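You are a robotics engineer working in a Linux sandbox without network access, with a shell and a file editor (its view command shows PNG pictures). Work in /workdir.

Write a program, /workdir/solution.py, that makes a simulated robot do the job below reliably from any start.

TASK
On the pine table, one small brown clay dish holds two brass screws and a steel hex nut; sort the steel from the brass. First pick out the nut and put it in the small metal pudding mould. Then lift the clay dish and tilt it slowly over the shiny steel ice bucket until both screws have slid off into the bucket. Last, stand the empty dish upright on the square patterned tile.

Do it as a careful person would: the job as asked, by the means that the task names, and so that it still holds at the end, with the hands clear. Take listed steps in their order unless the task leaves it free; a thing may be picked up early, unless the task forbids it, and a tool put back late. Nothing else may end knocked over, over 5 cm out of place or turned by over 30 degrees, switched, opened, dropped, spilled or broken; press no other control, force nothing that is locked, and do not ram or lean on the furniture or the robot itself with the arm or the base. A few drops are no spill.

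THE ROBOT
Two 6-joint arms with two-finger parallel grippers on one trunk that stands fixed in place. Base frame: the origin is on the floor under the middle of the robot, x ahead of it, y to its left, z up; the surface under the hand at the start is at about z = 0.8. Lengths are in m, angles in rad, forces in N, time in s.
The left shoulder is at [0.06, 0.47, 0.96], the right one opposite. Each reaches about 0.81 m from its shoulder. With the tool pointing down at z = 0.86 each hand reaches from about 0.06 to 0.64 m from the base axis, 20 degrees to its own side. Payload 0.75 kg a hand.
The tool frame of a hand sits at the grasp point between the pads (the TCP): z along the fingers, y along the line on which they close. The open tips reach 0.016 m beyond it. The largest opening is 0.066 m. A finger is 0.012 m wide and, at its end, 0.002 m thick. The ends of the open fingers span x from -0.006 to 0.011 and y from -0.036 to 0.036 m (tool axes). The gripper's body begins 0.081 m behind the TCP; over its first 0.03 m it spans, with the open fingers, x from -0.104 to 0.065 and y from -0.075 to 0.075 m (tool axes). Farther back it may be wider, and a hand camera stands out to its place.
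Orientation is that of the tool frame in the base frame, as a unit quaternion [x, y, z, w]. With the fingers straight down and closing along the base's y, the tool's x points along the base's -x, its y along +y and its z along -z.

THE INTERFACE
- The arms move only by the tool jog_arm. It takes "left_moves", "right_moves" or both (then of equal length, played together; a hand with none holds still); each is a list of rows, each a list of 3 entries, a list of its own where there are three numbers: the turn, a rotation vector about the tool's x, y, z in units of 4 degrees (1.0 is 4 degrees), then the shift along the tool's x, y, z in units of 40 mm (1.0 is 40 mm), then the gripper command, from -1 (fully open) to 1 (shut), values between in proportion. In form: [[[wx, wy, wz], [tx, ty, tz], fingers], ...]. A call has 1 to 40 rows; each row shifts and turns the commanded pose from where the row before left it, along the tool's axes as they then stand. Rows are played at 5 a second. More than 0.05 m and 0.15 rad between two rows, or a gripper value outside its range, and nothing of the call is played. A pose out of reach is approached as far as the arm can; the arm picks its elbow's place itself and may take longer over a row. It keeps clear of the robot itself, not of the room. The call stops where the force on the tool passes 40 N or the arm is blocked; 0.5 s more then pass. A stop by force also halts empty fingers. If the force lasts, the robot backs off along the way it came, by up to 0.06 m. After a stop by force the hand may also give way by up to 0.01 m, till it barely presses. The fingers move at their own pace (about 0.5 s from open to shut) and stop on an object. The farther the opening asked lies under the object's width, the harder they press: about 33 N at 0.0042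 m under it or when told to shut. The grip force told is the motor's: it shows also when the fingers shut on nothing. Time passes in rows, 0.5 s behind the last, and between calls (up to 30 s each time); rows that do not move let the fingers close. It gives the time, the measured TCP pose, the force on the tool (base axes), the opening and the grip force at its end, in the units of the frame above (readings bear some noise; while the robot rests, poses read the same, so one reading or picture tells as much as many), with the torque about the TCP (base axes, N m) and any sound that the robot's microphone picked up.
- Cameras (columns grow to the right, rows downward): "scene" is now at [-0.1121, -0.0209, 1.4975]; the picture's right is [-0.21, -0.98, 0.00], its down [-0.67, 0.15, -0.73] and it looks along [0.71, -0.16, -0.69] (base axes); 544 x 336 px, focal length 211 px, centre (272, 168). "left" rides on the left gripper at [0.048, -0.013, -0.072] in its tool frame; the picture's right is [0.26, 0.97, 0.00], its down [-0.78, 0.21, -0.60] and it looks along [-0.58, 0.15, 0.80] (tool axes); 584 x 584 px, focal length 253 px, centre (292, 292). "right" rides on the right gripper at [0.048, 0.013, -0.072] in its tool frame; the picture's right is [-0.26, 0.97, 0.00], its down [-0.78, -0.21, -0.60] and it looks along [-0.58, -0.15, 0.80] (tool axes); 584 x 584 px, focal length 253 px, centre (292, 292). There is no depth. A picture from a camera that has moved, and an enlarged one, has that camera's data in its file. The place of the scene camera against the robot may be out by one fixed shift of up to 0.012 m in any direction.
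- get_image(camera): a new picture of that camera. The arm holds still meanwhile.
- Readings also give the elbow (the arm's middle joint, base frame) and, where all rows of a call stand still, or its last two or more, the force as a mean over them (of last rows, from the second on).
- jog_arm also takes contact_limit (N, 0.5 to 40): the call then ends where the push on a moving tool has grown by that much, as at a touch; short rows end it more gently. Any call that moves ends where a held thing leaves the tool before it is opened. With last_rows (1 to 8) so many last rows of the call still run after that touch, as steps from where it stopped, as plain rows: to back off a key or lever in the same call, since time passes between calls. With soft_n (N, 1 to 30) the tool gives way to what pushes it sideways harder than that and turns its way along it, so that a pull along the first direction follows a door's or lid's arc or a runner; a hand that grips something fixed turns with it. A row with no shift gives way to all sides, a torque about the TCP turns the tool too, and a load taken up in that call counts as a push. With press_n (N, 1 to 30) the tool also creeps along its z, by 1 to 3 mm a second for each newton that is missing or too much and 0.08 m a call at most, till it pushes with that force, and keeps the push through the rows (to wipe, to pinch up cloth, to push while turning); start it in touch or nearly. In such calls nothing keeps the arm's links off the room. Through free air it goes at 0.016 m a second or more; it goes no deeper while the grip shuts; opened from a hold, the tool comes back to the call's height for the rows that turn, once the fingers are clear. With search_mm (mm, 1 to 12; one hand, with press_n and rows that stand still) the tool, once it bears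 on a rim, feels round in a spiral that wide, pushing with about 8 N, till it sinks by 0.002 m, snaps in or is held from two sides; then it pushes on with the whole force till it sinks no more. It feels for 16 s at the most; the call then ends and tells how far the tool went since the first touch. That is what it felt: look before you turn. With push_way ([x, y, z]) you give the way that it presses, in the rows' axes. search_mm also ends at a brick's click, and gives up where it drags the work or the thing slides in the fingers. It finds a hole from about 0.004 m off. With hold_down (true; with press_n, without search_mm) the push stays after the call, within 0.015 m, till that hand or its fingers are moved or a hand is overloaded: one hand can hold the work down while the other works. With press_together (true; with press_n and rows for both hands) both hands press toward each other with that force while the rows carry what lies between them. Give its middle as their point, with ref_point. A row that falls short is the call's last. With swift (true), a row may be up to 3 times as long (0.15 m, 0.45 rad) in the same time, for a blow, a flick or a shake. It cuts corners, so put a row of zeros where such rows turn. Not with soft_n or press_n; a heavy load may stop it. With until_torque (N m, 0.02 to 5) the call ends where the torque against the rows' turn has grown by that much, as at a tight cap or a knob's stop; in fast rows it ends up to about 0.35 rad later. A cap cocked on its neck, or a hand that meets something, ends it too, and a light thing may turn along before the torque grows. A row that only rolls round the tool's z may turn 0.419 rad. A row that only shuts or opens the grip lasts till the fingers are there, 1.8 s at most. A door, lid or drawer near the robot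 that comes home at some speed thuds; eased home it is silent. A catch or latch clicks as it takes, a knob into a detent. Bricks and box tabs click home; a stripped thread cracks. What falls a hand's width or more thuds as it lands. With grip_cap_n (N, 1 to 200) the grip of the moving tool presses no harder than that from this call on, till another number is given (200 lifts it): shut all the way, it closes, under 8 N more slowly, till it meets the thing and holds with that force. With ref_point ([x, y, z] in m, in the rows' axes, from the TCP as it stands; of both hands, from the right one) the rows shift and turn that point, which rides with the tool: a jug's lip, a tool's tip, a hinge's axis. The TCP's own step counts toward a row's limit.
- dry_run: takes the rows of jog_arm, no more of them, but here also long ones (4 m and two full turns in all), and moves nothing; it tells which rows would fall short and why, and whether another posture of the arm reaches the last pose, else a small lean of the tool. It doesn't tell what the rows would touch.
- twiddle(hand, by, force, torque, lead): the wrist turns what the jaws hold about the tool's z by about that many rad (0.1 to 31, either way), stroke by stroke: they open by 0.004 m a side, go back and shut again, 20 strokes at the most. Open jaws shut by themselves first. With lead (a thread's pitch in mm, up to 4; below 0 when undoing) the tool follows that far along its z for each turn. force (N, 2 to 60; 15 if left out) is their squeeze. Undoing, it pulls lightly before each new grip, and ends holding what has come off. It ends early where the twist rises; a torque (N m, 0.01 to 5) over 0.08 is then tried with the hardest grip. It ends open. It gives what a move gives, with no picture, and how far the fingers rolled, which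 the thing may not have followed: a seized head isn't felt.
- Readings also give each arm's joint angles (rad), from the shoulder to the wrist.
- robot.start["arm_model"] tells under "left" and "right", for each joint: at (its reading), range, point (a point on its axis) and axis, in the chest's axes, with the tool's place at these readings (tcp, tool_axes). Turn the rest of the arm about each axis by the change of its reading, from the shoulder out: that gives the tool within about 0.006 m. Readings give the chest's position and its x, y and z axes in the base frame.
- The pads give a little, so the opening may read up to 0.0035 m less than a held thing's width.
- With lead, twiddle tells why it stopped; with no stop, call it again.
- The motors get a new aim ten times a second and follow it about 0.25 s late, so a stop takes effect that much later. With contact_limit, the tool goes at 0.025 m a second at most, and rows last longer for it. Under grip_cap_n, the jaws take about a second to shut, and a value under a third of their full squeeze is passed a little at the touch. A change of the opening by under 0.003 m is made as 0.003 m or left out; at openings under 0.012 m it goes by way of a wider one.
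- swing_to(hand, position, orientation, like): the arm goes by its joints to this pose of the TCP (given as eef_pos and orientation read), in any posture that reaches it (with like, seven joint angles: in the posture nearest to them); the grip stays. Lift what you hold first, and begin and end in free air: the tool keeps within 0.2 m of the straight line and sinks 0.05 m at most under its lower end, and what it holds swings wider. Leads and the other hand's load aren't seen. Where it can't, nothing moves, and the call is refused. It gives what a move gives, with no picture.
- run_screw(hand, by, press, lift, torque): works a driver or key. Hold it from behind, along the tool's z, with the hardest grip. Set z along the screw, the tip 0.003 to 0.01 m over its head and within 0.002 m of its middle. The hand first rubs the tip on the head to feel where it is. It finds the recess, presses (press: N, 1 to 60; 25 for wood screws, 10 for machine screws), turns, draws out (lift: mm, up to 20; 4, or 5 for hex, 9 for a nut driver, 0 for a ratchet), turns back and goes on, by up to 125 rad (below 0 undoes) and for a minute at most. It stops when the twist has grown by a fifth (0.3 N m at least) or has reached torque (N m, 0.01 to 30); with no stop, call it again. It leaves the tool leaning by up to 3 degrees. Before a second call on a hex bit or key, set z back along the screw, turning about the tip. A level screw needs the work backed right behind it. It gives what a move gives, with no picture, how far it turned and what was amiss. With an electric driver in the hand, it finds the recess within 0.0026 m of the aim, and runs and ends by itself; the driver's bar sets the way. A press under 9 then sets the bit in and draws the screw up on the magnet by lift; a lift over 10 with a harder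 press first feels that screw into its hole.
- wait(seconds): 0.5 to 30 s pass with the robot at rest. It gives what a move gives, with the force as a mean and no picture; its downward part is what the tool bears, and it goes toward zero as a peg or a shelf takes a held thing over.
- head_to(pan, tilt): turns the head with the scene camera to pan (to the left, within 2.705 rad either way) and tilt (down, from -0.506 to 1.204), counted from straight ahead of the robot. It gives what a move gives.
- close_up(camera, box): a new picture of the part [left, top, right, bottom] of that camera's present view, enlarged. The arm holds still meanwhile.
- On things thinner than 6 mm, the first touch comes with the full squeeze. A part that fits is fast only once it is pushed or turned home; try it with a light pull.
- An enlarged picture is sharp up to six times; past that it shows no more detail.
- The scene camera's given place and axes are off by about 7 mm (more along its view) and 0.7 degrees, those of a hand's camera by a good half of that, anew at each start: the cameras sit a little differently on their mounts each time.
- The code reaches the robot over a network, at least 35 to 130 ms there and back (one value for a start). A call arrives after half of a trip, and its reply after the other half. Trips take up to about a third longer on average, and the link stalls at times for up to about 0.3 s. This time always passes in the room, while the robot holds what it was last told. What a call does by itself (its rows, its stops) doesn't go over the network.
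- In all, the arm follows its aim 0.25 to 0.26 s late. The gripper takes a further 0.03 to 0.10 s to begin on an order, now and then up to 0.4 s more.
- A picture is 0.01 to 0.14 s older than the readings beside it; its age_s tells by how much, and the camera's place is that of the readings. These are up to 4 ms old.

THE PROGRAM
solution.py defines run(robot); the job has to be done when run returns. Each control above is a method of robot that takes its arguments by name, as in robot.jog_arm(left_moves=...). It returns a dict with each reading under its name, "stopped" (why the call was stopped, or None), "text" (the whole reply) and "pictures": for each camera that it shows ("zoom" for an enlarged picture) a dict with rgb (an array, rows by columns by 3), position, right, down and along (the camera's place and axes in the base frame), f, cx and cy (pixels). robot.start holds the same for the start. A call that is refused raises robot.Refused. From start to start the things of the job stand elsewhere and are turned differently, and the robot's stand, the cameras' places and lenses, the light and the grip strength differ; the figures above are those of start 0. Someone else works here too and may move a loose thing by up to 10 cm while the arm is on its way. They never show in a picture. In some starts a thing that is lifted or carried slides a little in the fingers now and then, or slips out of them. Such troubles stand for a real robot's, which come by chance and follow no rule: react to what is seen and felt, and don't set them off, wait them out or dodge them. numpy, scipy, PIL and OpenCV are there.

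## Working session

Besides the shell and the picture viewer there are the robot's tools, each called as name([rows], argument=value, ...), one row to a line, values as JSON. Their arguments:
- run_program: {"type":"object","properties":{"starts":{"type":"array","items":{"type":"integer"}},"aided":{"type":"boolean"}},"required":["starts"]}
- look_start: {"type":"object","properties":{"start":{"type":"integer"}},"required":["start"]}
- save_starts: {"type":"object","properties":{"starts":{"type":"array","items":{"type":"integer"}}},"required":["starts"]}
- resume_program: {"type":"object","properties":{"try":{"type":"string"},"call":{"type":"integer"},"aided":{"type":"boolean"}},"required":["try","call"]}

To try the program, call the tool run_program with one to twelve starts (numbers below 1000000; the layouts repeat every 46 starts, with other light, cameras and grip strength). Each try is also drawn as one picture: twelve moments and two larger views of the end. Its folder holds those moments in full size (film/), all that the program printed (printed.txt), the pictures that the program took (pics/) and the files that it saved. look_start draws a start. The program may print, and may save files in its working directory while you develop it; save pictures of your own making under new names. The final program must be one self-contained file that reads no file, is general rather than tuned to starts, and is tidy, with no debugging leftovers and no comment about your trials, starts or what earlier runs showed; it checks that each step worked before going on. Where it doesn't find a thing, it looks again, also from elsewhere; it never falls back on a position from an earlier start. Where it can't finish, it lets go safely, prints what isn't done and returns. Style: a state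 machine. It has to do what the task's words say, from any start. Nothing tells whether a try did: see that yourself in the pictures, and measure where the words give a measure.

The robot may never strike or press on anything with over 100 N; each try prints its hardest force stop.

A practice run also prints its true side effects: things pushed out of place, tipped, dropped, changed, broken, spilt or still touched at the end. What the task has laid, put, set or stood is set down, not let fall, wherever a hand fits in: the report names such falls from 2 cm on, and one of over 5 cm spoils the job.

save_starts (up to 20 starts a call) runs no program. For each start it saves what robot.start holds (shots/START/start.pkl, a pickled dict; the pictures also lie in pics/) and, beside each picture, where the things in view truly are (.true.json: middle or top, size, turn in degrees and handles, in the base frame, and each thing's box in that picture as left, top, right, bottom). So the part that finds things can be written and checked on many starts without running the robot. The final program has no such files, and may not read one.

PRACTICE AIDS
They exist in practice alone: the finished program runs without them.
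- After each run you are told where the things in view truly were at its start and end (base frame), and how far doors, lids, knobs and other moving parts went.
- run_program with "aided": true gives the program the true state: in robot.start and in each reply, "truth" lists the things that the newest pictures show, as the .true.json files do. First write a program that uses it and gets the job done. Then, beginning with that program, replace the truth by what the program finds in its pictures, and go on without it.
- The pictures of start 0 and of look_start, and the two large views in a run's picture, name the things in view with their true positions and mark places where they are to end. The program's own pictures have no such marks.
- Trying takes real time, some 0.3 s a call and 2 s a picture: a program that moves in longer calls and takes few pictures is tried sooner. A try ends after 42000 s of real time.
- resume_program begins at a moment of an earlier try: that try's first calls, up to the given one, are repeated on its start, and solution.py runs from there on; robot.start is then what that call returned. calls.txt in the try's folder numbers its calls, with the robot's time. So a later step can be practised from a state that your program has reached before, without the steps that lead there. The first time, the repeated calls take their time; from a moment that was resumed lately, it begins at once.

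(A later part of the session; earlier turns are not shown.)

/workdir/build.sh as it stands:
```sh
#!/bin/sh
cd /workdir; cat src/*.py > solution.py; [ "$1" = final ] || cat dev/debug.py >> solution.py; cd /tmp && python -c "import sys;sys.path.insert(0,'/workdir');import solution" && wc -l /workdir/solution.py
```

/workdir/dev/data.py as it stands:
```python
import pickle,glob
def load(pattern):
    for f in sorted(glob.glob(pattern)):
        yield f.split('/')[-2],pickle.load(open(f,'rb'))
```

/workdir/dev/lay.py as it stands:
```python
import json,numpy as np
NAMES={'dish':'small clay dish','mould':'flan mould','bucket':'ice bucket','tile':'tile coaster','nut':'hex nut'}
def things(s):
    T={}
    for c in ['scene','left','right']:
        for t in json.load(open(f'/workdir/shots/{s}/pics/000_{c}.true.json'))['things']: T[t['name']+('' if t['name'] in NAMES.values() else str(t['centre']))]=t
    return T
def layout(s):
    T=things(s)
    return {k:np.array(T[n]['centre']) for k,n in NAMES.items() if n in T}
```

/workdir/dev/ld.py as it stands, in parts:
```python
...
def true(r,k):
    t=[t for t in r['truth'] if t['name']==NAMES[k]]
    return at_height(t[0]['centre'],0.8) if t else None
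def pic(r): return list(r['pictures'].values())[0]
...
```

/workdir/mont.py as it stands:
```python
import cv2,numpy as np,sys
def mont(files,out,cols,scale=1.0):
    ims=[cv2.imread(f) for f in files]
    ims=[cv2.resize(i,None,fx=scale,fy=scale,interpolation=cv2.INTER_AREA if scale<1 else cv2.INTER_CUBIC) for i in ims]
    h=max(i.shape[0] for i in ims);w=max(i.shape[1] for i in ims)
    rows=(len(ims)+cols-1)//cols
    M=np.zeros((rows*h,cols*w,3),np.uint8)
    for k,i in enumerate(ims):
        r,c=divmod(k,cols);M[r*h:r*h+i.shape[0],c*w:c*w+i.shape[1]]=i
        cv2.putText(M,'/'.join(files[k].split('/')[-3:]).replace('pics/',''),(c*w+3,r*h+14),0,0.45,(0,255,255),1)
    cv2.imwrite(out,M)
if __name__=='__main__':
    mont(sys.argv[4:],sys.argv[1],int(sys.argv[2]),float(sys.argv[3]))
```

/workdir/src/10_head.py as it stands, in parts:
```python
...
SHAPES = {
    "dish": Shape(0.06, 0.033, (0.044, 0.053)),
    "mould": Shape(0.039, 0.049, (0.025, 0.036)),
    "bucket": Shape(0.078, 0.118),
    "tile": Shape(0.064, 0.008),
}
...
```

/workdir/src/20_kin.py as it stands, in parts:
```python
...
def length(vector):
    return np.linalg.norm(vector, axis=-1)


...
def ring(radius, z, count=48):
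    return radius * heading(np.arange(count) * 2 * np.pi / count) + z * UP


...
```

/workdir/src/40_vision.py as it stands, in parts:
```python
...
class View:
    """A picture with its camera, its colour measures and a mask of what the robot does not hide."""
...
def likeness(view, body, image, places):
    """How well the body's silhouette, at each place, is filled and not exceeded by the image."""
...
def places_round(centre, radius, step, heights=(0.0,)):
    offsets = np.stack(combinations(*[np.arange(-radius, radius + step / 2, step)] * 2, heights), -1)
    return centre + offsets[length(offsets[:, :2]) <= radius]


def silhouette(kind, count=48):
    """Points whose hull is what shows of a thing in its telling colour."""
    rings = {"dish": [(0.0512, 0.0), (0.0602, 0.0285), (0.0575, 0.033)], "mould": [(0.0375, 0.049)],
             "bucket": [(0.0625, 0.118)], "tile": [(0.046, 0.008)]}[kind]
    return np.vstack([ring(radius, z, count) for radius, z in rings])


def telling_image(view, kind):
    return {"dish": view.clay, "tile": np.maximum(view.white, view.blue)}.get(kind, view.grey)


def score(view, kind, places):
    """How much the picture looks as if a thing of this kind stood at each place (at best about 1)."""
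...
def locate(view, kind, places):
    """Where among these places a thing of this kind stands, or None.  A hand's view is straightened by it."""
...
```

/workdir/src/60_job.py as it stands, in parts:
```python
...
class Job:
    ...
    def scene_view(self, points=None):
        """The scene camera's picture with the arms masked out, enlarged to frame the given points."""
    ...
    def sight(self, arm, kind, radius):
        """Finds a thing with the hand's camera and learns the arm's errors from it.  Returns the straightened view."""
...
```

```bash
cd /workdir && cat src/60_job.py; cat dev/debug.py dev/ld.py
```

```text
# ---------------------------------------------------------------- the job

HEAD = {"pan": 0.0, "tilt": 0.85}
MOST_SETBACKS, MOST_STEPS = 12, 80


class Job:
    """The state machine.  Every state is a method that returns the next state, or None at the end."""

    def __init__(self, robot):
        self.link = Link(robot)
        self.arms = [Arm(self.link, side) for side in SIDES]
        self.arm = None  # the arm at work
        self.plan = None  # the grip that it is to take
        self.direct = False  # whether it can finish the step, or has to hand the thing over
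        self.things = {}  # places as the scene camera sees them
        self.front = np.inf  # the table is known to reach at least this near
        self.overview = None
        self.nut, self.litter = None, np.zeros((0, 3))
        self.failed_grips = []
        self.nut_sorted = self.poured = self.dish_stood = False
        self.setbacks = []

    def run(self):
        state = self.survey
        for _ in range(MOST_STEPS):
            try:
                state = state()
            except Setback as setback:
                self.setbacks.append(str(setback))
                state = self.recover if len(self.setbacks) < MOST_SETBACKS else None
            if state is None:
                break
        if not (self.nut_sorted and self.poured and self.dish_stood):
            self.give_up()

    # ------------------------------------------------------------ looking

    def offset(self, arm):
        known = [each.offset for each in (arm, *self.arms) if each.offset is not None]
        return known[0] if known else np.zeros(3)

    def world(self, arm):
        """The things that stand on the table, in this arm's reckoning."""
        return {kind: place + self.offset(arm) for kind, place in self.things.items() if kind != arm.load}

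    def scene_view(self, points=None):
        """The scene camera's picture with the arms masked out, enlarged to frame the given points."""
        if points is None:
            view = self.overview = View(self.link.call("get_image", camera="scene")["pictures"]["scene"])
        else:
            size, pixels = np.array(self.overview.seen.shape[::-1]), self.overview.project(points)
            box = size * np.clip((np.ptp(pixels, axis=0) / size).max(), 1 / 6, 1)
            corner = np.clip((pixels.min(0) + pixels.max(0) - box) / 2, 0, size - box)
            reply = self.link.call("close_up", camera="scene", box=np.r_[corner, corner + box].round().astype(int).tolist())
            view = View(reply["pictures"]["zoom"])
        for arm in self.arms:
            centres, radii = body_balls(arm, arm.q, arm.gap, arm.hold if arm.load == "dish" else None)
            view.hide_balls(centres - self.offset(arm), radii + (0.03 if arm.offset is None else 0.015))
        return view

    def hand_view(self, arm):
        picture = self.link.call("get_image", camera=arm.side)["pictures"][arm.side]
        return hand_view(picture, arm.read_pose, arm.gap, arm.camera_error, arm.lean)

    def calibrate(self, arm):
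        """Finds the fingers in their own camera, against one piece of table or another."""
        for yaw in (0.0, 0.6, -0.6):
            self.travel(arm, self.park_pose(arm, yaw))
            picture = self.link.call("get_image", camera=arm.side)["pictures"][arm.side]
            arm.camera_error = camera_error(View(picture), arm.read_pose, arm.gap)
            if arm.camera_error is not None:
                return
        raise Setback(f"the {arm.side} camera does not show the fingers")

    def refresh(self, *kinds):
        """Looks whether things have been moved; returns those that the scene camera finds."""
        view = self.scene_view(np.vstack([self.things[kind] + ring(0.19, z, 8) for kind in kinds for z in (0, 0.1)]))
        found = {kind: locate(view, kind, places_round(self.things[kind], 0.125, 0.005)) for kind in kinds}
        found = {kind: place for kind, place in found.items() if place is not None}
        self.things.update(found)
        return found

    def sight(self, arm, kind, radius):
        """Finds a thing with the hand's camera and learns the arm's errors from it.  Returns the straightened view."""
        view = self.hand_view(arm)
        place = locate(view, kind, places_round(self.world(arm)[kind], radius, radius / 12, (-0.01, 0, 0.01)))
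        if place is None:
            raise Setback(f"the {arm.side} camera does not find the {kind}")
        if length(place - self.world(arm)[kind]) > (0.05 if arm.offset is None else 0.025):
            self.things[kind] = at_height(place - self.offset(arm), TABLE_Z)
        arm.lean, arm.offset = view.lean, place - self.things[kind]
        return view

    def find_things(self):
        x, y = combinations(np.arange(0.27, 0.76, 0.006), np.arange(-0.58, 0.58, 0.006))
        places = np.stack([x, y, np.full_like(x, TABLE_Z)], -1)
        self.link.call("head_to", **HEAD)
        self.scene_view()
        view = self.wide = self.scene_view(np.vstack([places, places + 0.1 * UP]))
        found = {kind: locate(view, kind, places) for kind in SHAPES}
        if self.poured and found["tile"] is None:
            found["tile"] = self.things["tile"]
        missing = [kind for kind, place in found.items() if place is None]
        if missing:
            raise Setback("not found: " + ", ".join(missing))
        self.things = found
        self.front = min(self.front, min(place[0] for place in found.values()) - 0.02)

    # ------------------------------------------------------------ moving

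    def park_pose(self, arm, yaw=0.0):
        return np.array([0.3, SHOULDER[arm.side][1], 1.15]), pitched(yaw, 0.0)

    def travel(self, arm, pose, within=None):
        arm.follow(route(arm, pose, self.world(arm)))
        if within:
            arm.settle(pose, within)

    def approach(self, kind, target, axes):
        """Goes to where the hand's camera sees a thing, looks whether anything has moved meanwhile, and sights it."""
        arm = self.arm
        for _ in range(3):
            aimed = self.things[kind]
            self.travel(arm, stand_off(arm, self.world(arm)[kind] + target, axes, self.world(arm)))
            self.refresh(*without(self.things, arm.load))
            if length(self.things[kind] - aimed) < 0.02:
                break
        return self.sight(arm, kind, 0.11)

    def set_down(self, pose):
        """Lowers what the hand holds till the ground bears it, lets go and draws the hand clear."""
        arm = self.arm
        arm.glide(lifted(pose, 0.012), 0.005)
        arm.settle(lifted(pose, 0.012), 0.003)
        for depth in np.arange(-0.007, 0.024, 0.005):
            height = arm.pose[0][2]
            arm.follow(arm.joints(lifted(pose, -depth))[0][None], learn=False)
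            if depth > -0.005 and height - arm.pose[0][2] < 0.002:
                break
        arm.ease()
        self.release(0.02 if arm.load == "dish" else NUT_GAP)

    def release(self, gap):
        arm = self.arm
        arm.load = arm.hold = None
        arm.set_gap(gap)
        tip, axes = arm.pose
        arm.glide(within_reach(arm, (tip + 0.03 * UP - 0.025 * axes[:, 2], axes)), 0.006)

    def hand_over(self, kind, radius, taking_cost):
        """Sets what the hand holds down where it can be taken up again at the least cost."""
        arm = self.arm
        spots = relay_spots(without(self.things, arm.load), radius, self.front, self.arms, arm.pose[0])[:60]
        spots = spots[bareness(self.wide, spots, radius + 0.01, self.things) > 0.75]
        choices = []
        for spot in spots[:30:3]:
            choice = best_pose(arm, *stand_costs(arm, arm.hold, spot + self.offset(arm), self.world(arm)))
            choices.append(replace(choice, cost=choice.cost + taking_cost(spot), details=spot))
        choice = cheapest(choices)
        if not np.isfinite(choice.cost):
            raise Setback(f"there is no place to hand the {kind} over")
        self.travel(arm, within_reach(arm, lifted(choice.pose, 0.03)))
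        self.set_down(choice.pose)
        return choice.details

    # ------------------------------------------------------------ states

    def survey(self):
        """With both arms out of the way, finds everything and decides what is left to do."""
        for arm in self.arms:
            if arm.camera_error is None:
                self.calibrate(arm)
            elif length(arm.pose[0] - self.park_pose(arm)[0]) > 0.05:
                self.travel(arm, self.park_pose(arm))
        self.find_things()
        dish = self.things["dish"]
        view = self.scene_view(dish + ring(0.07, 0.015))
        self.litter = find_brass(view, dish) - dish
        nut = find_nut(view, dish + DISH_FLOOR * UP, 0.04)
        if nut:
            self.nut_sorted, self.nut = False, Part(*nut, "dish", dish + self.litter)
        elif not self.nut_sorted:
            self.nut = self.find_stray_nut()
        if not self.nut_sorted:
            return self.choose_nut_grip
        if len(self.litter):
            self.poured = False
        self.dish_stood = self.poured and self.stands_on_tile()
        return None if self.dish_stood else self.choose_dish_grip

    def find_stray_nut(self):
        for centre in [self.nut.place] if self.nut else []:
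            centre = at_height(centre, TABLE_Z)
            nut = find_nut(self.scene_view(centre + ring(0.08, 0.0)), centre, 0.06)
            if nut:
                return Part(*nut)
        raise Setback("the nut is not to be found")

    def stands_on_tile(self):
        return length((self.things["dish"] - self.things["tile"])[:2]) < 0.025

    def nut_for(self, arm):
        return replace(self.nut, place=self.nut.place + self.offset(arm), litter=np.reshape(self.nut.litter, (-1, 3)) + self.offset(arm))

    def choose_nut_grip(self):
        grips = [pinch(arm, self.nut_for(arm), self.world(arm)) for arm in self.arms]
        drops = [drop_in(arm, self.world(arm)).cost for arm in self.arms]
        direct = cheapest(replace(grip, cost=grip.cost + drop) for grip, drop in zip(grips, drops))
        self.direct = direct.cost <= cheapest(grips).cost + min(drops) + RELAY_COST + 1
        self.plan = direct if self.direct else cheapest(grips)
        self.arm = self.plan.arm
        if not np.isfinite(self.plan.cost + min(drops)):
            raise Setback("the nut or the mould is out of reach")
        return self.pick_nut

    def see_nut(self, axes):
        """From a stand-off in this posture, finds the nut in the working arm's reckoning."""
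        arm = self.arm
        if self.nut.inside:
            view = self.approach("dish", self.nut.place - self.things["dish"], axes)
            dish = self.world(arm)["dish"]
            nut, litter = find_nut(view, dish + DISH_FLOOR * UP, 0.04), find_brass(view, dish)
        else:
            self.travel(arm, stand_off(arm, self.nut.place + self.offset(arm), axes, self.world(arm)))
            nut, litter = find_nut(self.hand_view(arm), self.nut.place + self.offset(arm), 0.05), ()
        if not nut:
            raise Setback("the hand's camera does not find the nut")
        return Part(*nut, self.nut.inside, litter)

    def pick_nut(self):
        arm, plan = self.arm, self.plan
        arm.set_gap(NUT_GAP)
        for _ in range(2):
            nut = self.see_nut(plan.pose[1])
            plan = pinch(arm, nut, self.world(arm), arm.pose[1], self.failed_grips)
            if not np.isfinite(plan.cost):
                raise Setback("there is no grip on the nut")
            if length(turn_of(plan.pose[1] @ arm.pose[1].T)) < 0.45:
                break
        pose = plan.pose
        self.travel(arm, lifted(pose, 0.035))
        for _ in range(3):
            arm.glide(lifted(pose, 0.018))
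            arm.settle(lifted(pose, 0.018), 0.002)
            seen = find_nut(self.hand_view(arm), nut.place, 0.012)
            if not seen:
                raise Setback("the nut is no longer under the hand")
            shift, nut.place = seen[0] - nut.place, seen[0]
            pose = pose[0] + shift, pose[1]
            if length(shift) < 0.004:
                break
        arm.glide(lifted(pose, 0.011), 0.004)
        arm.settle(lifted(pose, 0.011), 0.001)
        arm.glide(lifted(pose, -0.003), 0.003, learn=False)
        arm.set_gap(0)
        if not 0.0125 < arm.gap < HELD_GAPS["nut"][1]:
            self.failed_grips.append(pose[1])
            self.release(NUT_GAP)
            raise Setback("the fingers did not close on the nut alone")
        arm.load, arm.hold = "nut", (arm.pose[0] - nut.place, arm.pose[1])
        arm.glide(within_reach(arm, lifted(arm.pose, 0.05)), 0.006)
        return self.put_nut_in_mould if self.direct else self.pass_nut

    def pass_nut(self):
        taker = min(self.arms, key=lambda arm: drop_in(arm, self.world(arm)).cost)
        spot = self.hand_over("nut", 0.02, lambda spot: pinch(taker, Part(spot + self.offset(taker), 0.0), self.world(taker)).cost)
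        self.nut = Part(spot, 0.0)
        return self.survey

    def put_nut_in_mould(self):
        arm = self.arm
        plan = drop_in(arm, self.world(arm))
        if np.isfinite(plan.cost):
            self.approach("mould", 0.015 * UP, plan.pose[1])
            plan = drop_in(arm, self.world(arm))
        if not np.isfinite(plan.cost):
            return self.pass_nut
        target, axes = plan.pose[0] - self.world(arm)["mould"], plan.pose[1]
        for _ in range(3):
            above = self.world(arm)["mould"] + at_height(target, 0.064), axes
            self.travel(arm, above, 0.002)
            self.sight(arm, "mould", 0.03)
            if length(self.world(arm)["mould"] + at_height(target, 0.064) - above[0]) < 0.008:
                break
        pose = self.world(arm)["mould"] + target, axes
        arm.glide(lifted(pose, 0.03), 0.006)
        arm.settle(lifted(pose, 0.03), 0.002)
        arm.glide(pose, 0.005, learn=False)
        if arm.pose[0][2] > pose[0][2] + 0.01:
            raise Setback("the hand does not get into the mould")
        arm.load = arm.hold = None
        arm.set_gap(arm.gap + 0.007)
        arm.glide(within_reach(arm, lifted(pose, 0.075)), 0.006)
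        self.sight(arm, "mould", 0.03)
        self.nut_sorted = True
        return self.survey

    def choose_dish_grip(self):
        goal = "tile" if self.poured else "bucket"
        self.onward = {arm: onward_costs(arm, goal, self.world(arm)) for arm in self.arms}
        direct = cheapest(self.dish_grip(arm, self.litter, True) for arm in self.arms)
        relayed = cheapest(self.dish_grip(arm, self.litter, False) for arm in self.arms)
        rest = min((rim_holds(arm)[1] + costs).min() for arm, costs in self.onward.items())
        self.direct = direct.cost <= relayed.cost + rest + RELAY_COST
        self.plan = direct if self.direct else relayed
        self.arm = self.plan.arm
        if not np.isfinite(self.plan.cost + rest):
            raise Setback(f"the dish or the {goal} is out of reach")
        return self.pick_dish

    def dish_grip(self, arm, litter, direct, like=None):
        things = self.world(arm)
        return rim_grip(arm, things, things["dish"] + litter, self.onward[arm] if direct else 0.0, like)

    def pick_dish(self):
        arm, plan = self.arm, self.plan
        arm.set_gap(RIM_GAP)
        target = plan.pose[0] - self.world(arm)["dish"]
        view = self.approach("dish", 0.4 * target, plan.pose[1])
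        dish = self.world(arm)["dish"]
        plan = self.dish_grip(arm, np.vstack([self.litter, find_brass(view, dish) - dish]), self.direct, arm.pose[1])
        if not np.isfinite(plan.cost):
            raise Setback("there is no grip on the dish")
        target, axes = plan.pose[0] - dish, plan.pose[1]
        wall = UP + np.tan(WALL_LEAN) * heading(bearing(target))
        for _ in range(3):
            above = self.world(arm)["dish"] + target + 0.04 * wall, axes
            self.travel(arm, above, 0.003)
            self.sight(arm, "dish", 0.03)
            if length(self.world(arm)["dish"] + target + 0.04 * wall - above[0]) < 0.008:
                break
        pose = self.world(arm)["dish"] + target, axes
        arm.glide((pose[0] + 0.012 * wall, axes), 0.006)
        arm.settle((pose[0] + 0.012 * wall, axes), 0.002)
        arm.glide(pose, 0.004, learn=False)
        if arm.pose[0][2] > pose[0][2] + 0.006:
            raise Setback("the fingers do not get down beside the dish's wall")
        arm.set_gap(0)
        if not HELD_GAPS["dish"][0] < arm.gap < HELD_GAPS["dish"][1]:
            self.release(RIM_GAP)
            raise Setback("the fingers did not close on the dish's wall alone")
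        arm.load, arm.hold = "dish", facing(arm.pose[0] - self.world(arm)["dish"], arm.pose[1])
        arm.glide(within_reach(arm, lifted(arm.pose, 0.035)), 0.005)
        if not self.direct:
            return self.pass_dish
        return self.stand_dish if self.poured else self.pour_screws

    def check_hold(self):
        """Measures how the dish now sits in the fingers.  Returns the brass seen in it, or None if it was not made out."""
        arm = self.arm
        view = self.hand_view(arm)
        view.straighten(swing(UP, arm.pose[1] @ arm.hold[1][2]))
        axes = view.lean.T @ arm.read_pose[1]
        expected = view.tip - axes @ arm.hold[1].T @ arm.hold[0]
        place = locate(view, "dish", places_round(expected, 0.012, 0.003, (-0.008, -0.004, 0, 0.004)))
        if place is None:
            return None
        arm.hold = facing(view.tip - place, view.lean.T @ arm.read_pose[1])
        return find_brass(view, place)

    def pass_dish(self):
        goal = "tile" if self.poured else "bucket"
        self.check_hold()
        onward = {arm: onward_costs(arm, goal, without(self.world(arm), "dish")) for arm in self.arms}
        taker = min(self.arms, key=lambda arm: (rim_holds(arm)[1] + onward[arm]).min())
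        self.things["dish"] = self.hand_over("dish", 0.06, lambda spot: rim_grip(
            taker, {**self.world(taker), "dish": spot + self.offset(taker)}, (), onward[taker]).cost)
        return self.survey

    def pour_screws(self):
        arm = self.arm
        self.check_hold()
        self.refresh("bucket")
        plan = pour(arm, arm.hold, self.world(arm))
        if not np.isfinite(plan.cost):
            return self.pass_dish
        self.travel(arm, plan.pose, 0.005)
        bucket = self.things["bucket"]

        def tip(first, last, step):
            poses = pour_poses(arm, arm.hold, bucket + self.offset(arm), *plan.details, degrees(first, last, step))
            arm.follow(arm.joints(poses)[0])

        for first, last in ((0, 50), (50, 120)):
            if not self.refresh("bucket") or length(self.things["bucket"] - bucket) > 0.012:
                tip(first, 0, -4)
                raise Setback("the bucket is not under the dish")
            tip(first, last, 2.5)
        arm.play([], rests=8)
        tip(120, 0, -5)
        brass = self.check_hold()
        if brass is not None and len(brass):
            raise Setback("there is still brass in the dish")
        self.poured, self.litter = True, np.zeros((0, 3))
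        return self.stand_dish

    def stand_dish(self):
        arm = self.arm
        for _ in range(3):
            self.check_hold()
            self.refresh("tile")
            things, aimed = self.world(arm), self.things["tile"]
            plan = best_pose(arm, *stand_costs(arm, arm.hold, on_tile(things), without(things, "tile")))
            if plan.cost > RELAY_COST + 1:
                return self.pass_dish
            self.travel(arm, within_reach(arm, lifted(plan.pose, 0.035)))
            self.refresh("tile")
            if length(self.things["tile"] - aimed) < 0.015:
                self.set_down(plan.pose)
                self.things["dish"] = self.things["tile"]
                return self.survey
        raise Setback("the tile does not stay in its place")

    def recover(self):
        """After a setback: goes on with what the hand still holds, or else clears the hand and looks again."""
        arm = self.arm
        if arm is None:
            return self.survey
        if arm.load and arm.gap >= HELD_GAPS[arm.load][0]:
            arm.glide(within_reach(arm, (at_height(arm.pose[0], max(arm.pose[0][2], 0.88)), arm.pose[1])))
            if arm.load == "nut":
                return self.put_nut_in_mould
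            return self.stand_dish if self.poured else self.pour_screws
        self.release(max(arm.gap, 0.02))
        return self.survey

    def give_up(self):
        print("Not done:", self.nut_sorted, self.poured, self.dish_stood, self.setbacks)


def run(robot):
    Job(robot).run()


# ================= debug hooks
import pickle as _pk, functools as _ft, traceback as _tb
np.set_printoptions(precision=3,suppress=True,linewidth=200)
_LOG=open('log.txt','w');_DATA=[];_J={}
def P(*a): print(*a,file=_LOG,flush=True)
_SH={'small clay dish':'D','flan mould':'M','ice bucket':'B','tile coaster':'T','hex nut':'N','brass screw':'S'}
def _tr(r): return ' '.join('%s(%.3f,%.3f,%.3f t%d)'%(_SH[t['name']],*t['centre'],t['tilt']) for t in r.get('truth',[]) if t['name'] in _SH)
_call=Link.call
def _c(self,control,**kw):
    r=_call(self,control,**kw);self.n=getattr(self,'n',0)+1
    if r.get('stopped'): P('    STOP',self.n,r['stopped'][:110])
    h=[l for l in r['text'].split('\n') if l.startswith('heard')]
    if h: P('    ',self.n,h)
    if r.get('pictures'):
        j=_J['j'];self.last=r
        _DATA.append(dict(n=self.n,state=_J.get('s'),cam=kw.get('camera'),rd={k:v for k,v in self.reading.items() if k not in('pictures','truth')},r=r,things=dict(j.things),
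            arms={a.side:dict(lean=a.lean,offset=a.offset,err=a.camera_error,load=a.load,hold=a.hold) for a in j.arms}))
    return r
Link.call=_c
def _wrap(cls,name,after=None,before=None):
    f=getattr(cls,name)
    @_ft.wraps(f)
    def g(self,*a,**k):
        if before: before(self,*a,**k)
        try: r=f(self,*a,**k)
        except Setback as e:
            if not getattr(e,'told',0): P('  !! SETBACK in',name,':',e);e.told=1
            raise
        if after: after(self,r,*a,**k)
        return r
    setattr(cls,name,g)
def _enter(n):
    def b(j):
        _J['s']=n;P('%s #%d t=%.0f'%(n.upper(),getattr(j.link,'n',0),j.link.reading['clock']),j.arm.side if j.arm else '')
    return b
_deg=lambda R:np.degrees(turn_of(R)).round(1)
_mm=lambda v:(np.asarray(v)*1000).round(1)
def _plan(j,r): P('  plan',j.arm.side,'direct' if j.direct else 'relay','cost %.1f'%j.plan.cost,'tilt %.0f'%np.degrees(np.arccos(-j.plan.pose[1][2,2])),'stretch %.3f'%j.arm.joints(j.plan.pose)[1])
for n in ['survey','choose_nut_grip','pick_nut','pass_nut','put_nut_in_mould','choose_dish_grip','pick_dish','pass_dish','pour_screws','stand_dish','recover','give_up']+[n for n in globals().get('_MORE',[])]:
    if hasattr(Job,n): _wrap(Job,n,before=_enter(n),after=_plan if n.startswith('choose') else None)
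_wrap(Job,'find_things',lambda j,r:P('  seen',{k:v[:2].round(3).tolist() for k,v in j.things.items()},'\n  true',_tr(j.link.last)))
_wrap(Job,'sight',lambda j,r,arm,kind,*a:P('  sight#%d'%j.link.n,kind,'off',_mm(arm.offset),'lean',_deg(arm.lean)[:2],np.round(r.note,2)))
_wrap(Job,'refresh',lambda j,r,*k:P('  refresh#%d'%j.link.n,{x:(r[x][:2].round(3).tolist() if x in r else None) for x in k}))
_wrap(Job,'check_hold',lambda j,r:P('  hold#%d'%j.link.n,'unseen' if r is None else 'brass %d'%len(r),_mm(j.arm.hold[0]),'up in tool',j.arm.hold[1][2].round(2),'gap',j.arm.gap,_tr(j.link.last)))
_wrap(Arm,'set_gap',lambda a,r,g:P('  gap#%d %.3f -> %.4f'%(a.link.n,g,a.gap),a.link.reading[a.side+'_grasp_force'],'tip',a.pose[0].round(4)))
def _gl(a,r,pose,step=0.008,learn=True):
    if not learn: P('  glide#%d miss'%a.link.n,_mm(a.pose[0]-pose[0]),'F',a.link.reading[a.side+'_wrist_force'])
_wrap(Arm,'glide',_gl)
def run(robot):
    j=_J['j']=Job(robot)
    try: j.run()
    except Exception: P(_tb.format_exc());raise
    finally:
        P('END t=%.0f'%j.link.reading['clock'],j.nut_sorted,j.poured,j.dish_stood,j.setbacks)
        if j.setbacks: print(j.setbacks)
        _pk.dump(_DATA,open('log.pkl','wb'))
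import sys,time,pickle;sys.path.insert(0,'/workdir/dev')
from lay import *
from data import *
for f in ['10_head','20_kin','30_arm','40_vision','50_plan']: exec(open(f'/workdir/src/{f}.py').read())
np.set_printoptions(precision=3,suppress=True,linewidth=200)
def true(r,k):
    t=[t for t in r['truth'] if t['name']==NAMES[k]]
    return at_height(t[0]['centre'],0.8) if t else None
def pic(r): return list(r['pictures'].values())[0]
def pose_of(rd,h):
    axes=Rotation.from_quat(rd[h+'_orientation']).as_matrix();return np.array(rd[h+'_eef_pos'])+axes@TCP_TO_TIP,axes
```

```bash
cd /workdir && ls runs runs/012_start4 runs/012_start4/pics | head -60; head -20 runs/012_start4/log.txt; cat dev/lay.py dev/data.py; cat > t17.py <<'E'
exec(open('dev/ld.py').read())
for s in (4,8):
    D=pickle.load(open(f'runs/012_start{s}/log.pkl','rb'))
    for d in D[:5]:
        p=pic(d['r']);print(d['n'],d['state'],d['cam'],p['f'],p['rgb'].shape)
    d=[d for d in D if d['cam']=='scene'][1]
    v=View(pic(d['r']));t=true(d['r'],'tile');print(t)
    pl=places_round(t,0.04,0.003)
    sc=score(v,'tile',pl);b=pl[np.argmax(sc)];print(sc.max(),b-t, likeness(v,silhouette('tile',16),telling_image(v,'tile'),pl).max())
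    cv2.imwrite(f'v/s{s}.png',pic(d['r'])['rgb'][...,::-1])
E
python t17.py
```

```text
runs:
004_start0
005_start3
006_start3
007_start101
007_start14
007_start20
007_start39
007_start58
007_start70
008_start101
008_start3
008_start39
008_start70
009_start23
010_start11
010_start3
010_start4
011_start1
011_start13
011_start23
011_start27
011_start34
011_start37
011_start41
011_start7
012_start4
012_start8

runs/012_start4:
calls.txt
film
film.png
log.pkl
log.txt
pics
printed.txt
solution.py

runs/012_start4/pics:
000_left.json
000_left.png
000_right.json
000_right.png
000_scene.json
000_scene.png
002_left.json
002_left.png
004_right.json
004_right.png
007_scene.json
007_scene.png
008_zoom.json
008_zoom.png
010_scene.json
010_scene.png
011_zoom.json
011_zoom.png
013_scene.json
013_scene.png
SURVEY #0 t=0 
  !! SETBACK in find_things : not found: tile
RECOVER #7 t=5 
SURVEY #7 t=5 
  !! SETBACK in find_things : not found: tile
RECOVER #10 t=8 
SURVEY #10 t=8 
  !! SETBACK in find_things : not found: tile
RECOVER #13 t=10 
SURVEY #13 t=10 
  !! SETBACK in find_things : not found: tile
RECOVER #16 t=12 
SURVEY #16 t=12 
  !! SETBACK in find_things : not found: tile
RECOVER #19 t=14 
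SURVEY #19 t=14 
  !! SETBACK in find_things : not found: tile
RECOVER #22 t=17 
SURVEY #22 t=17 
  !! SETBACK in find_things : not found: tile
import json,numpy as np
NAMES={'dish':'small clay dish','mould':'flan mould','bucket':'ice bucket','tile':'tile coaster','nut':'hex nut'}
def things(s):
    T={}
    for c in ['scene','left','right']:
        for t in json.load(open(f'/workdir/shots/{s}/pics/000_{c}.true.json'))['things']: T[t['name']+('' if t['name'] in NAMES.values() else str(t['centre']))]=t
    return T
def layout(s):
    T=things(s)
    return {k:np.array(T[n]['centre']) for k,n in NAMES.items() if n in T}
import pickle,glob
def load(pattern):
    for f in sorted(glob.glob(pattern)):
        yield f.split('/')[-2],pickle.load(open(f,'rb'))
2 survey left 252.9 (584, 584, 3)
4 survey right 252.9 (584, 584, 3)
6 survey scene 222.4 (336, 544, 3)
7 survey scene 327.8 (336, 544, 3)
9 survey scene 222.4 (336, 544, 3)
[0.43  0.021 0.8  ]
0.32020557 [0.017 0.008 0.   ] 0.7746256
2 survey left 252.9 (584, 584, 3)
4 survey right 252.9 (584, 584, 3)
6 survey scene 237.9 (336, 544, 3)
7 survey scene 326.8 (336, 544, 3)
9 survey scene 237.9 (336, 544, 3)
[ 0.404 -0.169  0.8  ]
0.45601025 [-0.013  0.005  0.   ] 0.8050985
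```

```bash
cd /workdir && python mont.py v/a.png 2 1.6 v/s4.png v/s8.png
```

```text
(no output)
```

View /workdir/v/a.png

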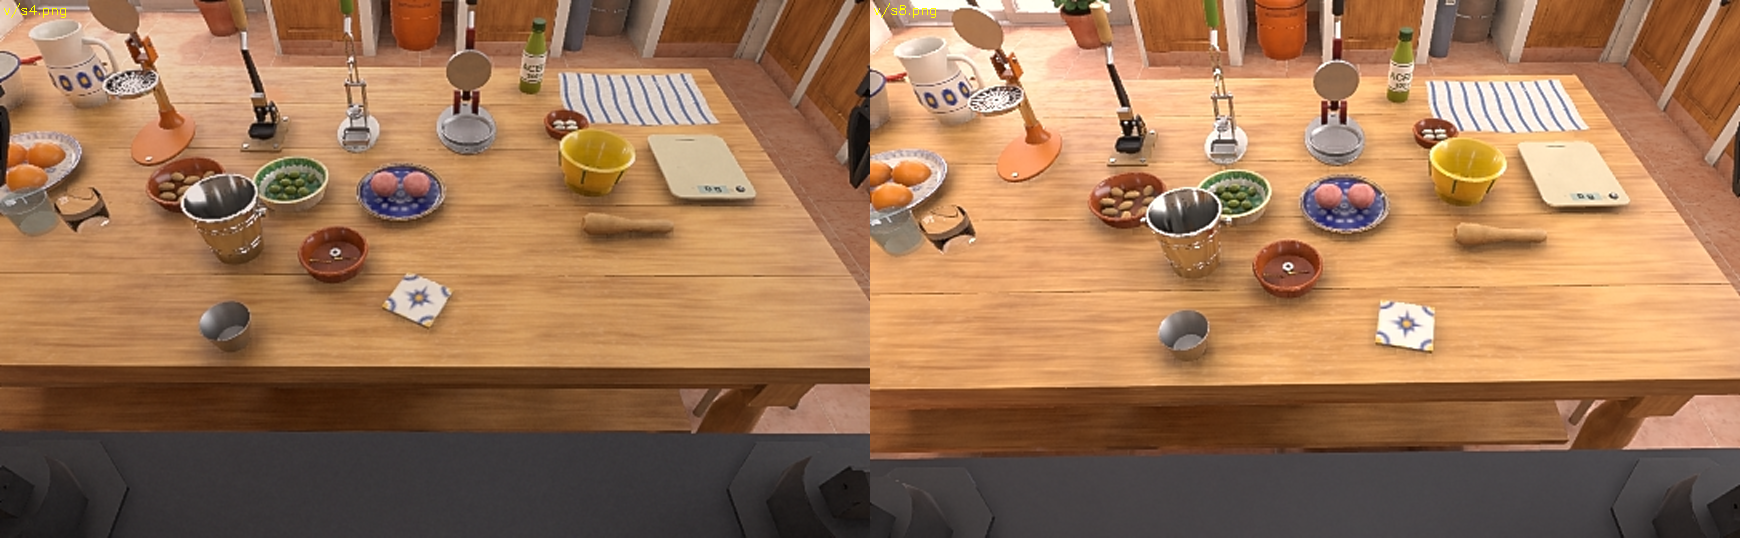

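```bash
cd /workdir && python - <<'E'
s=open('src/60_job.py').read()
old=s[s.index('    def refresh(self, *kinds):'):s.index('    def sight(self')]
new='''    def look_for(self, kind, centre, radius):
        """Where an enlarged scene picture shows a thing within this radius, or None."""
        frame = [centre + ring(radius + SHAPES[kind].reach, z, 8) for z in (0, SHAPES[kind].height)]
        return locate(self.scene_view(np.vstack(frame)), kind, places_round(centre, radius, 0.004))

    def refresh(self, *kinds):
        """Looks whether things have been moved; returns those that the scene camera finds."""
        found = {kind: self.look_for(kind, self.things[kind], 0.125) for kind in kinds}
        found = {kind: place for kind, place in found.items() if place is not None}
        self.things.update(found)
        return found

'''
s=s.replace(old,new)
s=s.replace('''        found = {kind: locate(view, kind, places) for kind in SHAPES}
''','''        found = {kind: self.search(kind, view, places) for kind in SHAPES}
''')
s=s.replace('''    def find_things(self):''','''    def search(self, kind, view, places):
        """Takes a closer look at the likeliest places in a wide view, one after the other."""
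        scores = score(view, kind, places)
        for _ in range(3):
            likeliest = places[np.argmax(scores)]
            place = self.look_for(kind, likeliest, 0.04)
            if place is not None:
                return place
            scores[length(places - likeliest) < 0.06] = -1
        return None

    def find_things(self):''')
open('src/60_job.py','w').write(s)
E
sed -i 's/MOST_SETBACKS, MOST_STEPS = 12, 80/MOST_SETBACKS, MOST_STEPS = 5, 80/' src/60_job.py; ./build.sh
```

```text
1370 /workdir/solution.py
```

run_program(starts=[4,8], aided=true)

```text
start 4: the program ran to its end; ended at 183 s after 149 calls; force stops 0; side effects: none; picture: runs/013_start4/film.png
truly, at the start (base frame, m): flan mould middle [0.351, 0.313, 0.824], turned 2.0 degrees; small clay dish middle [0.52, 0.172, 0.817], turned 90.0 degrees; ice bucket middle [0.556, 0.354, 0.859], turned -99.0 degrees; brass screw middle [0.512, 0.195, 0.81], turned 89.0 degrees; tile coaster middle [0.43, 0.021, 0.804], turned 62.0 degrees
truly, at the end (base frame, m): flan mould middle [0.351, 0.314, 0.824], turned 3.0 degrees; small clay dish middle [0.43, 0.019, 0.825], turned 81.0 degrees; ice bucket middle [0.556, 0.354, 0.859], turned -99.0 degrees; tile coaster middle [0.43, 0.021, 0.804], turned 62.0 degrees
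truly, parts that move: almond cracker lever turns from 0 (shut) to 80 (open) degrees: -0 at the start, -0 to -0 on the way, -0 at the end
Not done: True True False ['there is still brass in the dish', 'there is still brass in the dish', 'not found: dish', 'not found: dish', 'not found: dish']
['there is still brass in the dish', 'there is still brass in the dish', 'not found: dish', 'not found: dish', 'not found: dish']

start 8: the program ran to its end; ended at 125 s after 119 calls; force stops 0; side effects: kernel dish is still touched; picture: runs/013_start8/film.png
truly, at the start (base frame, m): hex nut middle [0.531, 0.023, 0.81], turned 93.0 degrees; flan mould middle [0.369, 0.179, 0.824], turned -41.0 degrees; small clay dish middle [0.52, 0.023, 0.817], turned 90.0 degrees; ice bucket middle [0.56, 0.193, 0.859], turned 90.0 degrees; brass screw middle [0.519, 0.003, 0.81], turned 96.0 degrees; tile coaster middle [0.404, -0.169, 0.804], turned 78.0 degrees
truly, at the end (base frame, m): hex nut middle [0.374, 0.174, 0.808], turned 78.0 degrees; flan mould middle [0.368, 0.179, 0.824], turned -41.0 degrees; small clay dish middle [0.522, 0.133, 0.969], turned 115.0 degrees; ice bucket middle [0.56, 0.193, 0.859], turned 90.0 degrees; brass screw middle [0.505, 0.15, 0.963], turned 114.0 degrees; brass screw middle [0.527, 0.107, 0.962], turned 126.0 degrees; tile coaster middle [0.404, -0.169, 0.804], turned 78.0 degrees; green olive middle [0.695, 0.107, 0.816], turned -122.0 degrees; green olive dish middle [0.715, 0.133, 0.818], turned -90.0 degrees; green olive middle [0.74, 0.098, 0.816], turned -11.0 degrees; mince ball middle [0.705, -0.055, 0.83], turned -79.0 degrees; almond in its shell middle [0.683, 0.311, 0.813], turned -33.0 degrees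; almond in its shell middle [0.67, 0.342, 0.813], turned -5.0 degrees; blue side plate middle [0.705, -0.087, 0.809], turned -90.0 degrees; almond in its shell middle [0.716, 0.303, 0.813], turned 108.0 degrees; mince ball middle [0.705, -0.119, 0.83], turned -102.0 degrees
Not done: True False False ['the fingers did not close on the nut alone', 'the bucket is not under the dish', 'the bucket is not under the dish', 'the bucket is not under the dish', 'the bucket is not under the dish']
['the fingers did not close on the nut alone', 'the bucket is not under the dish', 'the bucket is not under the dish', 'the bucket is not under the dish', 'the bucket is not under the dish']
```

```bash
cd /workdir && cat runs/013_start4/log.txt | cut -c1-260; cat runs/013_start8/log.txt | cut -c1-260
```

```text
SURVEY #0 t=0 
  seen {'dish': [0.542, 0.183], 'mould': [0.37, 0.322], 'bucket': [0.582, 0.366], 'tile': [0.45, 0.03]} 
  true N(0.531,0.172,0.810 t0) M(0.351,0.313,0.824 t0) D(0.520,0.172,0.817 t0) B(0.556,0.354,0.859 t0) S(0.512,0.195,0.810 t0) S(0.519,0.152,0.810 t0) T(0.430,0.021,0.804 t0)
CHOOSE_NUT_GRIP #12 t=5 
  plan left direct cost 2.2 tilt 15 stretch 0.533
PICK_NUT #12 t=5 left
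  gap#13 0.027 -> 0.0270 0.1 tip [0.302 0.469 1.149]
  refresh#18 {'dish': [0.539, 0.181], 'mould': [0.37, 0.323], 'bucket': None, 'tile': [0.449, 0.029]}
  sight#19 dish off [-22.3 -11.    3. ] lean [-3.2  0.9] [0.9 1. ]
  glide#27 miss [-0.2  0.4  0.5] F [6.4, -4.9, 10.2]
  gap#28 0.000 -> 0.0188 24.9 tip [0.53  0.172 0.807]
PUT_NUT_IN_MOULD #29 t=27 left
  refresh#34 {'dish': [0.541, 0.177], 'mould': [0.37, 0.322], 'bucket': None, 'tile': [0.449, 0.029]}
  sight#35 mould off [-23.  -14.4   1.5] lean [-2.   1.1] [0.91 0.88]
  sight#37 mould off [-19.1  -9.4   1.9] lean [-2.2  0.7] [0.95 0.93]
  glide#39 miss [-0.3 -1.   1.3] F [2.6, -2.2, 7.2]
  gap#40 0.026 -> 0.0226 0.2 tip [0.352 0.306 0.816]
  sight#42 mould off [-18.8  -9.2   2.8] lean [-2.8  0.9] [0.94 1.  ]
SURVEY #42 t=45 left
  seen {'dish': [0.541, 0.177], 'mould': [0.369, 0.322], 'bucket': [0.582, 0.366], 'tile': [0.45, 0.03]} 
  true N(0.350,0.307,0.808 t0) M(0.351,0.314,0.824 t0) D(0.521,0.168,0.817 t0) B(0.556,0.354,0.859 t0) S(0.514,0.189,0.810 t0) S(0.520,0.149,0.810 t0) T(0.430,0.021,0.804 t0)
CHOOSE_DISH_GRIP #51 t=51 left
  plan left direct cost 0.3 tilt 16 stretch 0.455
PICK_DISH #51 t=51 left
  gap#52 0.026 -> 0.0258 0.1 tip [0.298 0.473 1.152]
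  refresh#57 {'dish': [0.541, 0.177], 'mould': [0.37, 0.323], 'bucket': [0.578, 0.363], 'tile': [0.449, 0.029]}
  sight#58 dish off [-21.1  -6.5   5.4] lean [-3.2  0.6] [0.96 1.  ]
  sight#60 dish off [-20.9  -5.    4.5] lean [-3.2  0.9] [0.97 0.98]
  glide#63 miss [-0.3 -1.4 -0.1] F [2.7, -2.7, 6.4]
  gap#64 0.000 -> 0.0070 25.1 tip [0.468 0.17  0.817]
POUR_SCREWS #65 t=70 left
  hold#66 brass 372 [54.4 -0.  26.3] up in tool [-0.12  0.27 -0.96] gap 0.0067 M(0.351,0.314,0.824 t0) D(0.523,0.173,0.828 t2) B(0.556,0.354,0.859 t0) S(0.515,0.194,0.822 t2) S(0.522,0.153,0.822 t2) T(0.430,0.021,0.804 t0)
  refresh#67 {'bucket': None}
  refresh#69 {'bucket': [0.581, 0.367]}
  refresh#71 {'bucket': [0.581, 0.366]}
     72 ['heard: thud, thud']
  hold#75 brass 13 [54.9  0.  27.8] up in tool [-0.12  0.27 -0.96] gap 0.0065 N(0.350,0.307,0.808 t0) M(0.351,0.314,0.824 t0) D(0.541,0.294,0.965 t1) B(0.556,0.354,0.859 t0) T(0.430,0.021,0.804 t0)
  !! SETBACK in pour_screws : there is still brass in the dish
RECOVER #75 t=95 left
POUR_SCREWS #76 t=96 left
  hold#77 brass 16 [54.9  0.  27.8] up in tool [-0.12  0.27 -0.96] gap 0.0065 N(0.350,0.307,0.808 t0) M(0.351,0.314,0.824 t0) D(0.541,0.294,0.964 t1) B(0.556,0.354,0.859 t0) T(0.430,0.021,0.804 t0)
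  refresh#78 {'bucket': [0.581, 0.367]}
  refresh#80 {'bucket': [0.581, 0.367]}
  refresh#82 {'bucket': [0.58, 0.366]}
  hold#86 brass 30 [54.7  0.  29. ] up in tool [-0.1   0.29 -0.95] gap 0.0063 N(0.350,0.307,0.808 t0) M(0.351,0.314,0.824 t0) D(0.546,0.295,0.965 t2) B(0.556,0.354,0.859 t0) T(0.430,0.021,0.804 t0)
  !! SETBACK in pour_screws : there is still brass in the dish
RECOVER #86 t=118 left
POUR_SCREWS #87 t=119 left
  hold#88 brass 18 [54.8 -0.  28.9] up in tool [-0.09  0.29 -0.95] gap 0.0063 N(0.350,0.307,0.808 t0) M(0.351,0.314,0.824 t0) D(0.546,0.295,0.964 t2) B(0.556,0.354,0.859 t0) T(0.430,0.021,0.804 t0)
  refresh#89 {'bucket': [0.581, 0.367]}
  refresh#91 {'bucket': [0.581, 0.367]}
  refresh#93 {'bucket': [0.579, 0.365]}
  hold#97 brass 0 [54.6 -0.  27.8] up in tool [-0.15  0.31 -0.94] gap 0.0061 N(0.350,0.307,0.808 t0) M(0.351,0.314,0.824 t0) D(0.546,0.296,0.969 t4) B(0.556,0.354,0.859 t0) T(0.430,0.021,0.804 t0)
STAND_DISH #97 t=140 left
  hold#98 brass 0 [54.7  0.  27.8] up in tool [-0.15  0.31 -0.94] gap 0.0061 N(0.350,0.307,0.808 t0) M(0.351,0.314,0.824 t0) D(0.546,0.296,0.969 t4) B(0.556,0.354,0.859 t0) T(0.430,0.021,0.804 t0)
  refresh#99 {'tile': [0.449, 0.029]}
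  refresh#101 {'tile': None}
  gap#108 0.020 -> 0.0199 0.1 tip [0.378 0.032 0.84 ]
SURVEY #109 t=158 left
  !! SETBACK in find_things : not found: dish
RECOVER #121 t=164 left
  gap#122 0.020 -> 0.0199 0.1 tip [0.297 0.464 1.154]
SURVEY #123 t=170 left
  !! SETBACK in find_things : not found: dish
RECOVER #135 t=173 left
  gap#136 0.020 -> 0.0199 0.1 tip [0.299 0.47  1.151]
SURVEY #137 t=179 left
  !! SETBACK in find_things : not found: dish
GIVE_UP #149 t=182 left
END t=182 True True False ['there is still brass in the dish', 'there is still brass in the dish', 'not found: dish', 'not found: dish', 'not found: dish']
SURVEY #0 t=0 
  seen {'dish': [0.503, 0.03], 'mould': [0.351, 0.183], 'bucket': [0.541, 0.199], 'tile': [0.393, -0.163]} 
  true N(0.531,0.023,0.810 t0) M(0.369,0.179,0.824 t0) D(0.520,0.023,0.817 t0) B(0.560,0.193,0.859 t0) S(0.512,0.046,0.810 t0) S(0.519,0.003,0.810 t0) T(0.404,-0.169,0.804 t0)
CHOOSE_NUT_GRIP #12 t=8 
  plan left direct cost 3.9 tilt 35 stretch 0.555
PICK_NUT #12 t=8 left
  gap#13 0.027 -> 0.0270 0.0 tip [0.3   0.471 1.151]
  refresh#18 {'dish': None, 'mould': [0.351, 0.183], 'bucket': None, 'tile': [0.392, -0.163]}
  sight#19 dish off [17.4 -1.3  1.6] lean [0.3 1.7] [0.76 0.98]
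  glide#26 miss [-0.1 -1.7  5.1] F [3.3, -3.2, 6.8]
  gap#27 0.000 -> 0.0000 16.7 tip [0.531 0.026 0.811]
  gap#28 0.027 -> 0.0266 0.1 tip [0.531 0.027 0.811]
  !! SETBACK in pick_nut : the fingers did not close on the nut alone
RECOVER #29 t=32 left
  gap#30 0.027 -> 0.0270 0.2 tip [0.515 0.03  0.859]
SURVEY #31 t=36 left
  seen {'dish': [0.503, 0.03], 'mould': [0.351, 0.183], 'bucket': [0.541, 0.199], 'tile': [0.393, -0.163]} 
  true N(0.539,0.016,0.810 t0) M(0.369,0.179,0.824 t0) D(0.520,0.023,0.817 t0) B(0.560,0.193,0.859 t0) S(0.512,0.046,0.810 t0) S(0.514,-0.003,0.810 t0) T(0.404,-0.169,0.804 t0)
CHOOSE_NUT_GRIP #40 t=42 left
  plan left direct cost 5.2 tilt 40 stretch 0.561
PICK_NUT #40 t=42 left
  gap#41 0.027 -> 0.0270 0.0 tip [0.3   0.471 1.151]
  refresh#46 {'dish': None, 'mould': [0.351, 0.183], 'bucket': None, 'tile': [0.392, -0.163]}
  sight#47 dish off [18.3 -1.3  1.3] lean [0.4 1.7] [0.75 0.96]
  glide#57 miss [ 0.6 -2.   2.5] F [3.0, -3.6, 7.1]
  gap#58 0.000 -> 0.0166 21.5 tip [0.537 0.017 0.809]
PUT_NUT_IN_MOULD #59 t=66 left
  refresh#64 {'dish': [0.503, 0.03], 'mould': [0.351, 0.183], 'bucket': None, 'tile': [0.392, -0.163]}
  sight#65 mould off [17.5 -0.5  2.5] lean [0.6 1.8] [0.92 0.89]
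  sight#68 mould off [17.4 -0.8  0.4] lean [0.5 1.5] [0.98 0.99]
  glide#70 miss [ 0.9 -0.8  2. ] F [2.1, -1.2, 7.6]
  gap#71 0.024 -> 0.0230 0.1 tip [0.373 0.178 0.814]
  sight#73 mould off [16.1 -1.2  0.8] lean [0.6 1.5] [0.99 1.  ]
SURVEY #73 t=82 left
  seen {'dish': [0.503, 0.03], 'mould': [0.35, 0.183], 'bucket': [0.541, 0.199], 'tile': [0.393, -0.163]} 
  true N(0.374,0.174,0.808 t0) M(0.368,0.179,0.824 t0) D(0.520,0.023,0.817 t0) B(0.560,0.193,0.859 t0) S(0.514,-0.003,0.810 t0) T(0.404,-0.169,0.804 t0)
CHOOSE_DISH_GRIP #82 t=87 left
  plan left direct cost 1.0 tilt 20 stretch 0.538
PICK_DISH #82 t=87 left
  gap#83 0.026 -> 0.0263 0.1 tip [0.298 0.471 1.151]
  refresh#88 {'dish': [0.503, 0.029], 'mould': [0.35, 0.183], 'bucket': None, 'tile': [0.392, -0.163]}
  sight#89 dish off [16.9 -1.6  2.6] lean [0.7 1.6] [0.79 1.  ]
  sight#91 dish off [17.2 -1.8  2.1] lean [0.8 2. ] [0.84 0.96]
  glide#94 miss [-1.   0.6 -1.4] F [-13.3, 14.2, 2.8]
  gap#95 0.000 -> 0.0076 21.2 tip [0.469 0.024 0.814]
POUR_SCREWS #96 t=106 left
  hold#97 brass 245 [51.3  0.  15.4] up in tool [-0.23  0.24 -0.94] gap 0.0072 N(0.374,0.174,0.808 t0) M(0.368,0.179,0.824 t0) D(0.516,0.027,0.840 t3) B(0.560,0.193,0.859 t0) S(0.507,0.050,0.834 t3) S(0.511,0.001,0.834 t3) T(0.404,-0.169,0.804 t0)
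  refresh#98 {'bucket': None}
  refresh#100 {'bucket': None}
  !! SETBACK in pour_screws : the bucket is not under the dish
RECOVER #101 t=113 left
POUR_SCREWS #102 t=114 left
  hold#103 brass 288 [53.3  0.  20.9] up in tool [-0.19  0.24 -0.95] gap 0.0072 N(0.374,0.174,0.808 t0) M(0.368,0.179,0.824 t0) D(0.493,0.153,0.960 t3) B(0.560,0.193,0.859 t0) S(0.472,0.164,0.953 t3) S(0.507,0.130,0.955 t3) T(0.404,-0.169,0.804 t0)
  refresh#104 {'bucket': None}
  refresh#106 {'bucket': None}
  !! SETBACK in pour_screws : the bucket is not under the dish
RECOVER #107 t=117 left
POUR_SCREWS #108 t=118 left
  hold#109 brass 284 [53.7 -0.  21.5] up in tool [-0.18  0.23 -0.96] gap 0.0072 N(0.374,0.174,0.808 t0) M(0.368,0.179,0.824 t0) D(0.493,0.149,0.969 t2) B(0.560,0.193,0.859 t0) S(0.471,0.161,0.963 t2) S(0.506,0.127,0.962 t2) T(0.404,-0.169,0.804 t0)
  refresh#110 {'bucket': None}
  refresh#112 {'bucket': None}
  !! SETBACK in pour_screws : the bucket is not under the dish
RECOVER #113 t=120 left
POUR_SCREWS #114 t=122 left
  hold#115 brass 279 [54.2 -0.  22.2] up in tool [-0.17  0.23 -0.96] gap 0.0072 N(0.374,0.174,0.808 t0) M(0.368,0.179,0.824 t0) D(0.492,0.149,0.969 t2) B(0.560,0.193,0.859 t0) S(0.471,0.161,0.963 t2) S(0.505,0.126,0.962 t2) T(0.404,-0.169,0.804 t0)
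  refresh#116 {'bucket': None}
  refresh#118 {'bucket': None}
  !! SETBACK in pour_screws : the bucket is not under the dish
GIVE_UP #119 t=125 left
END t=125 True False False ['the fingers did not close on the nut alone', 'the bucket is not under the dish', 'the bucket is not under the dish', 'the bucket is not under the dish', 'the bucket is not under the dish']
```

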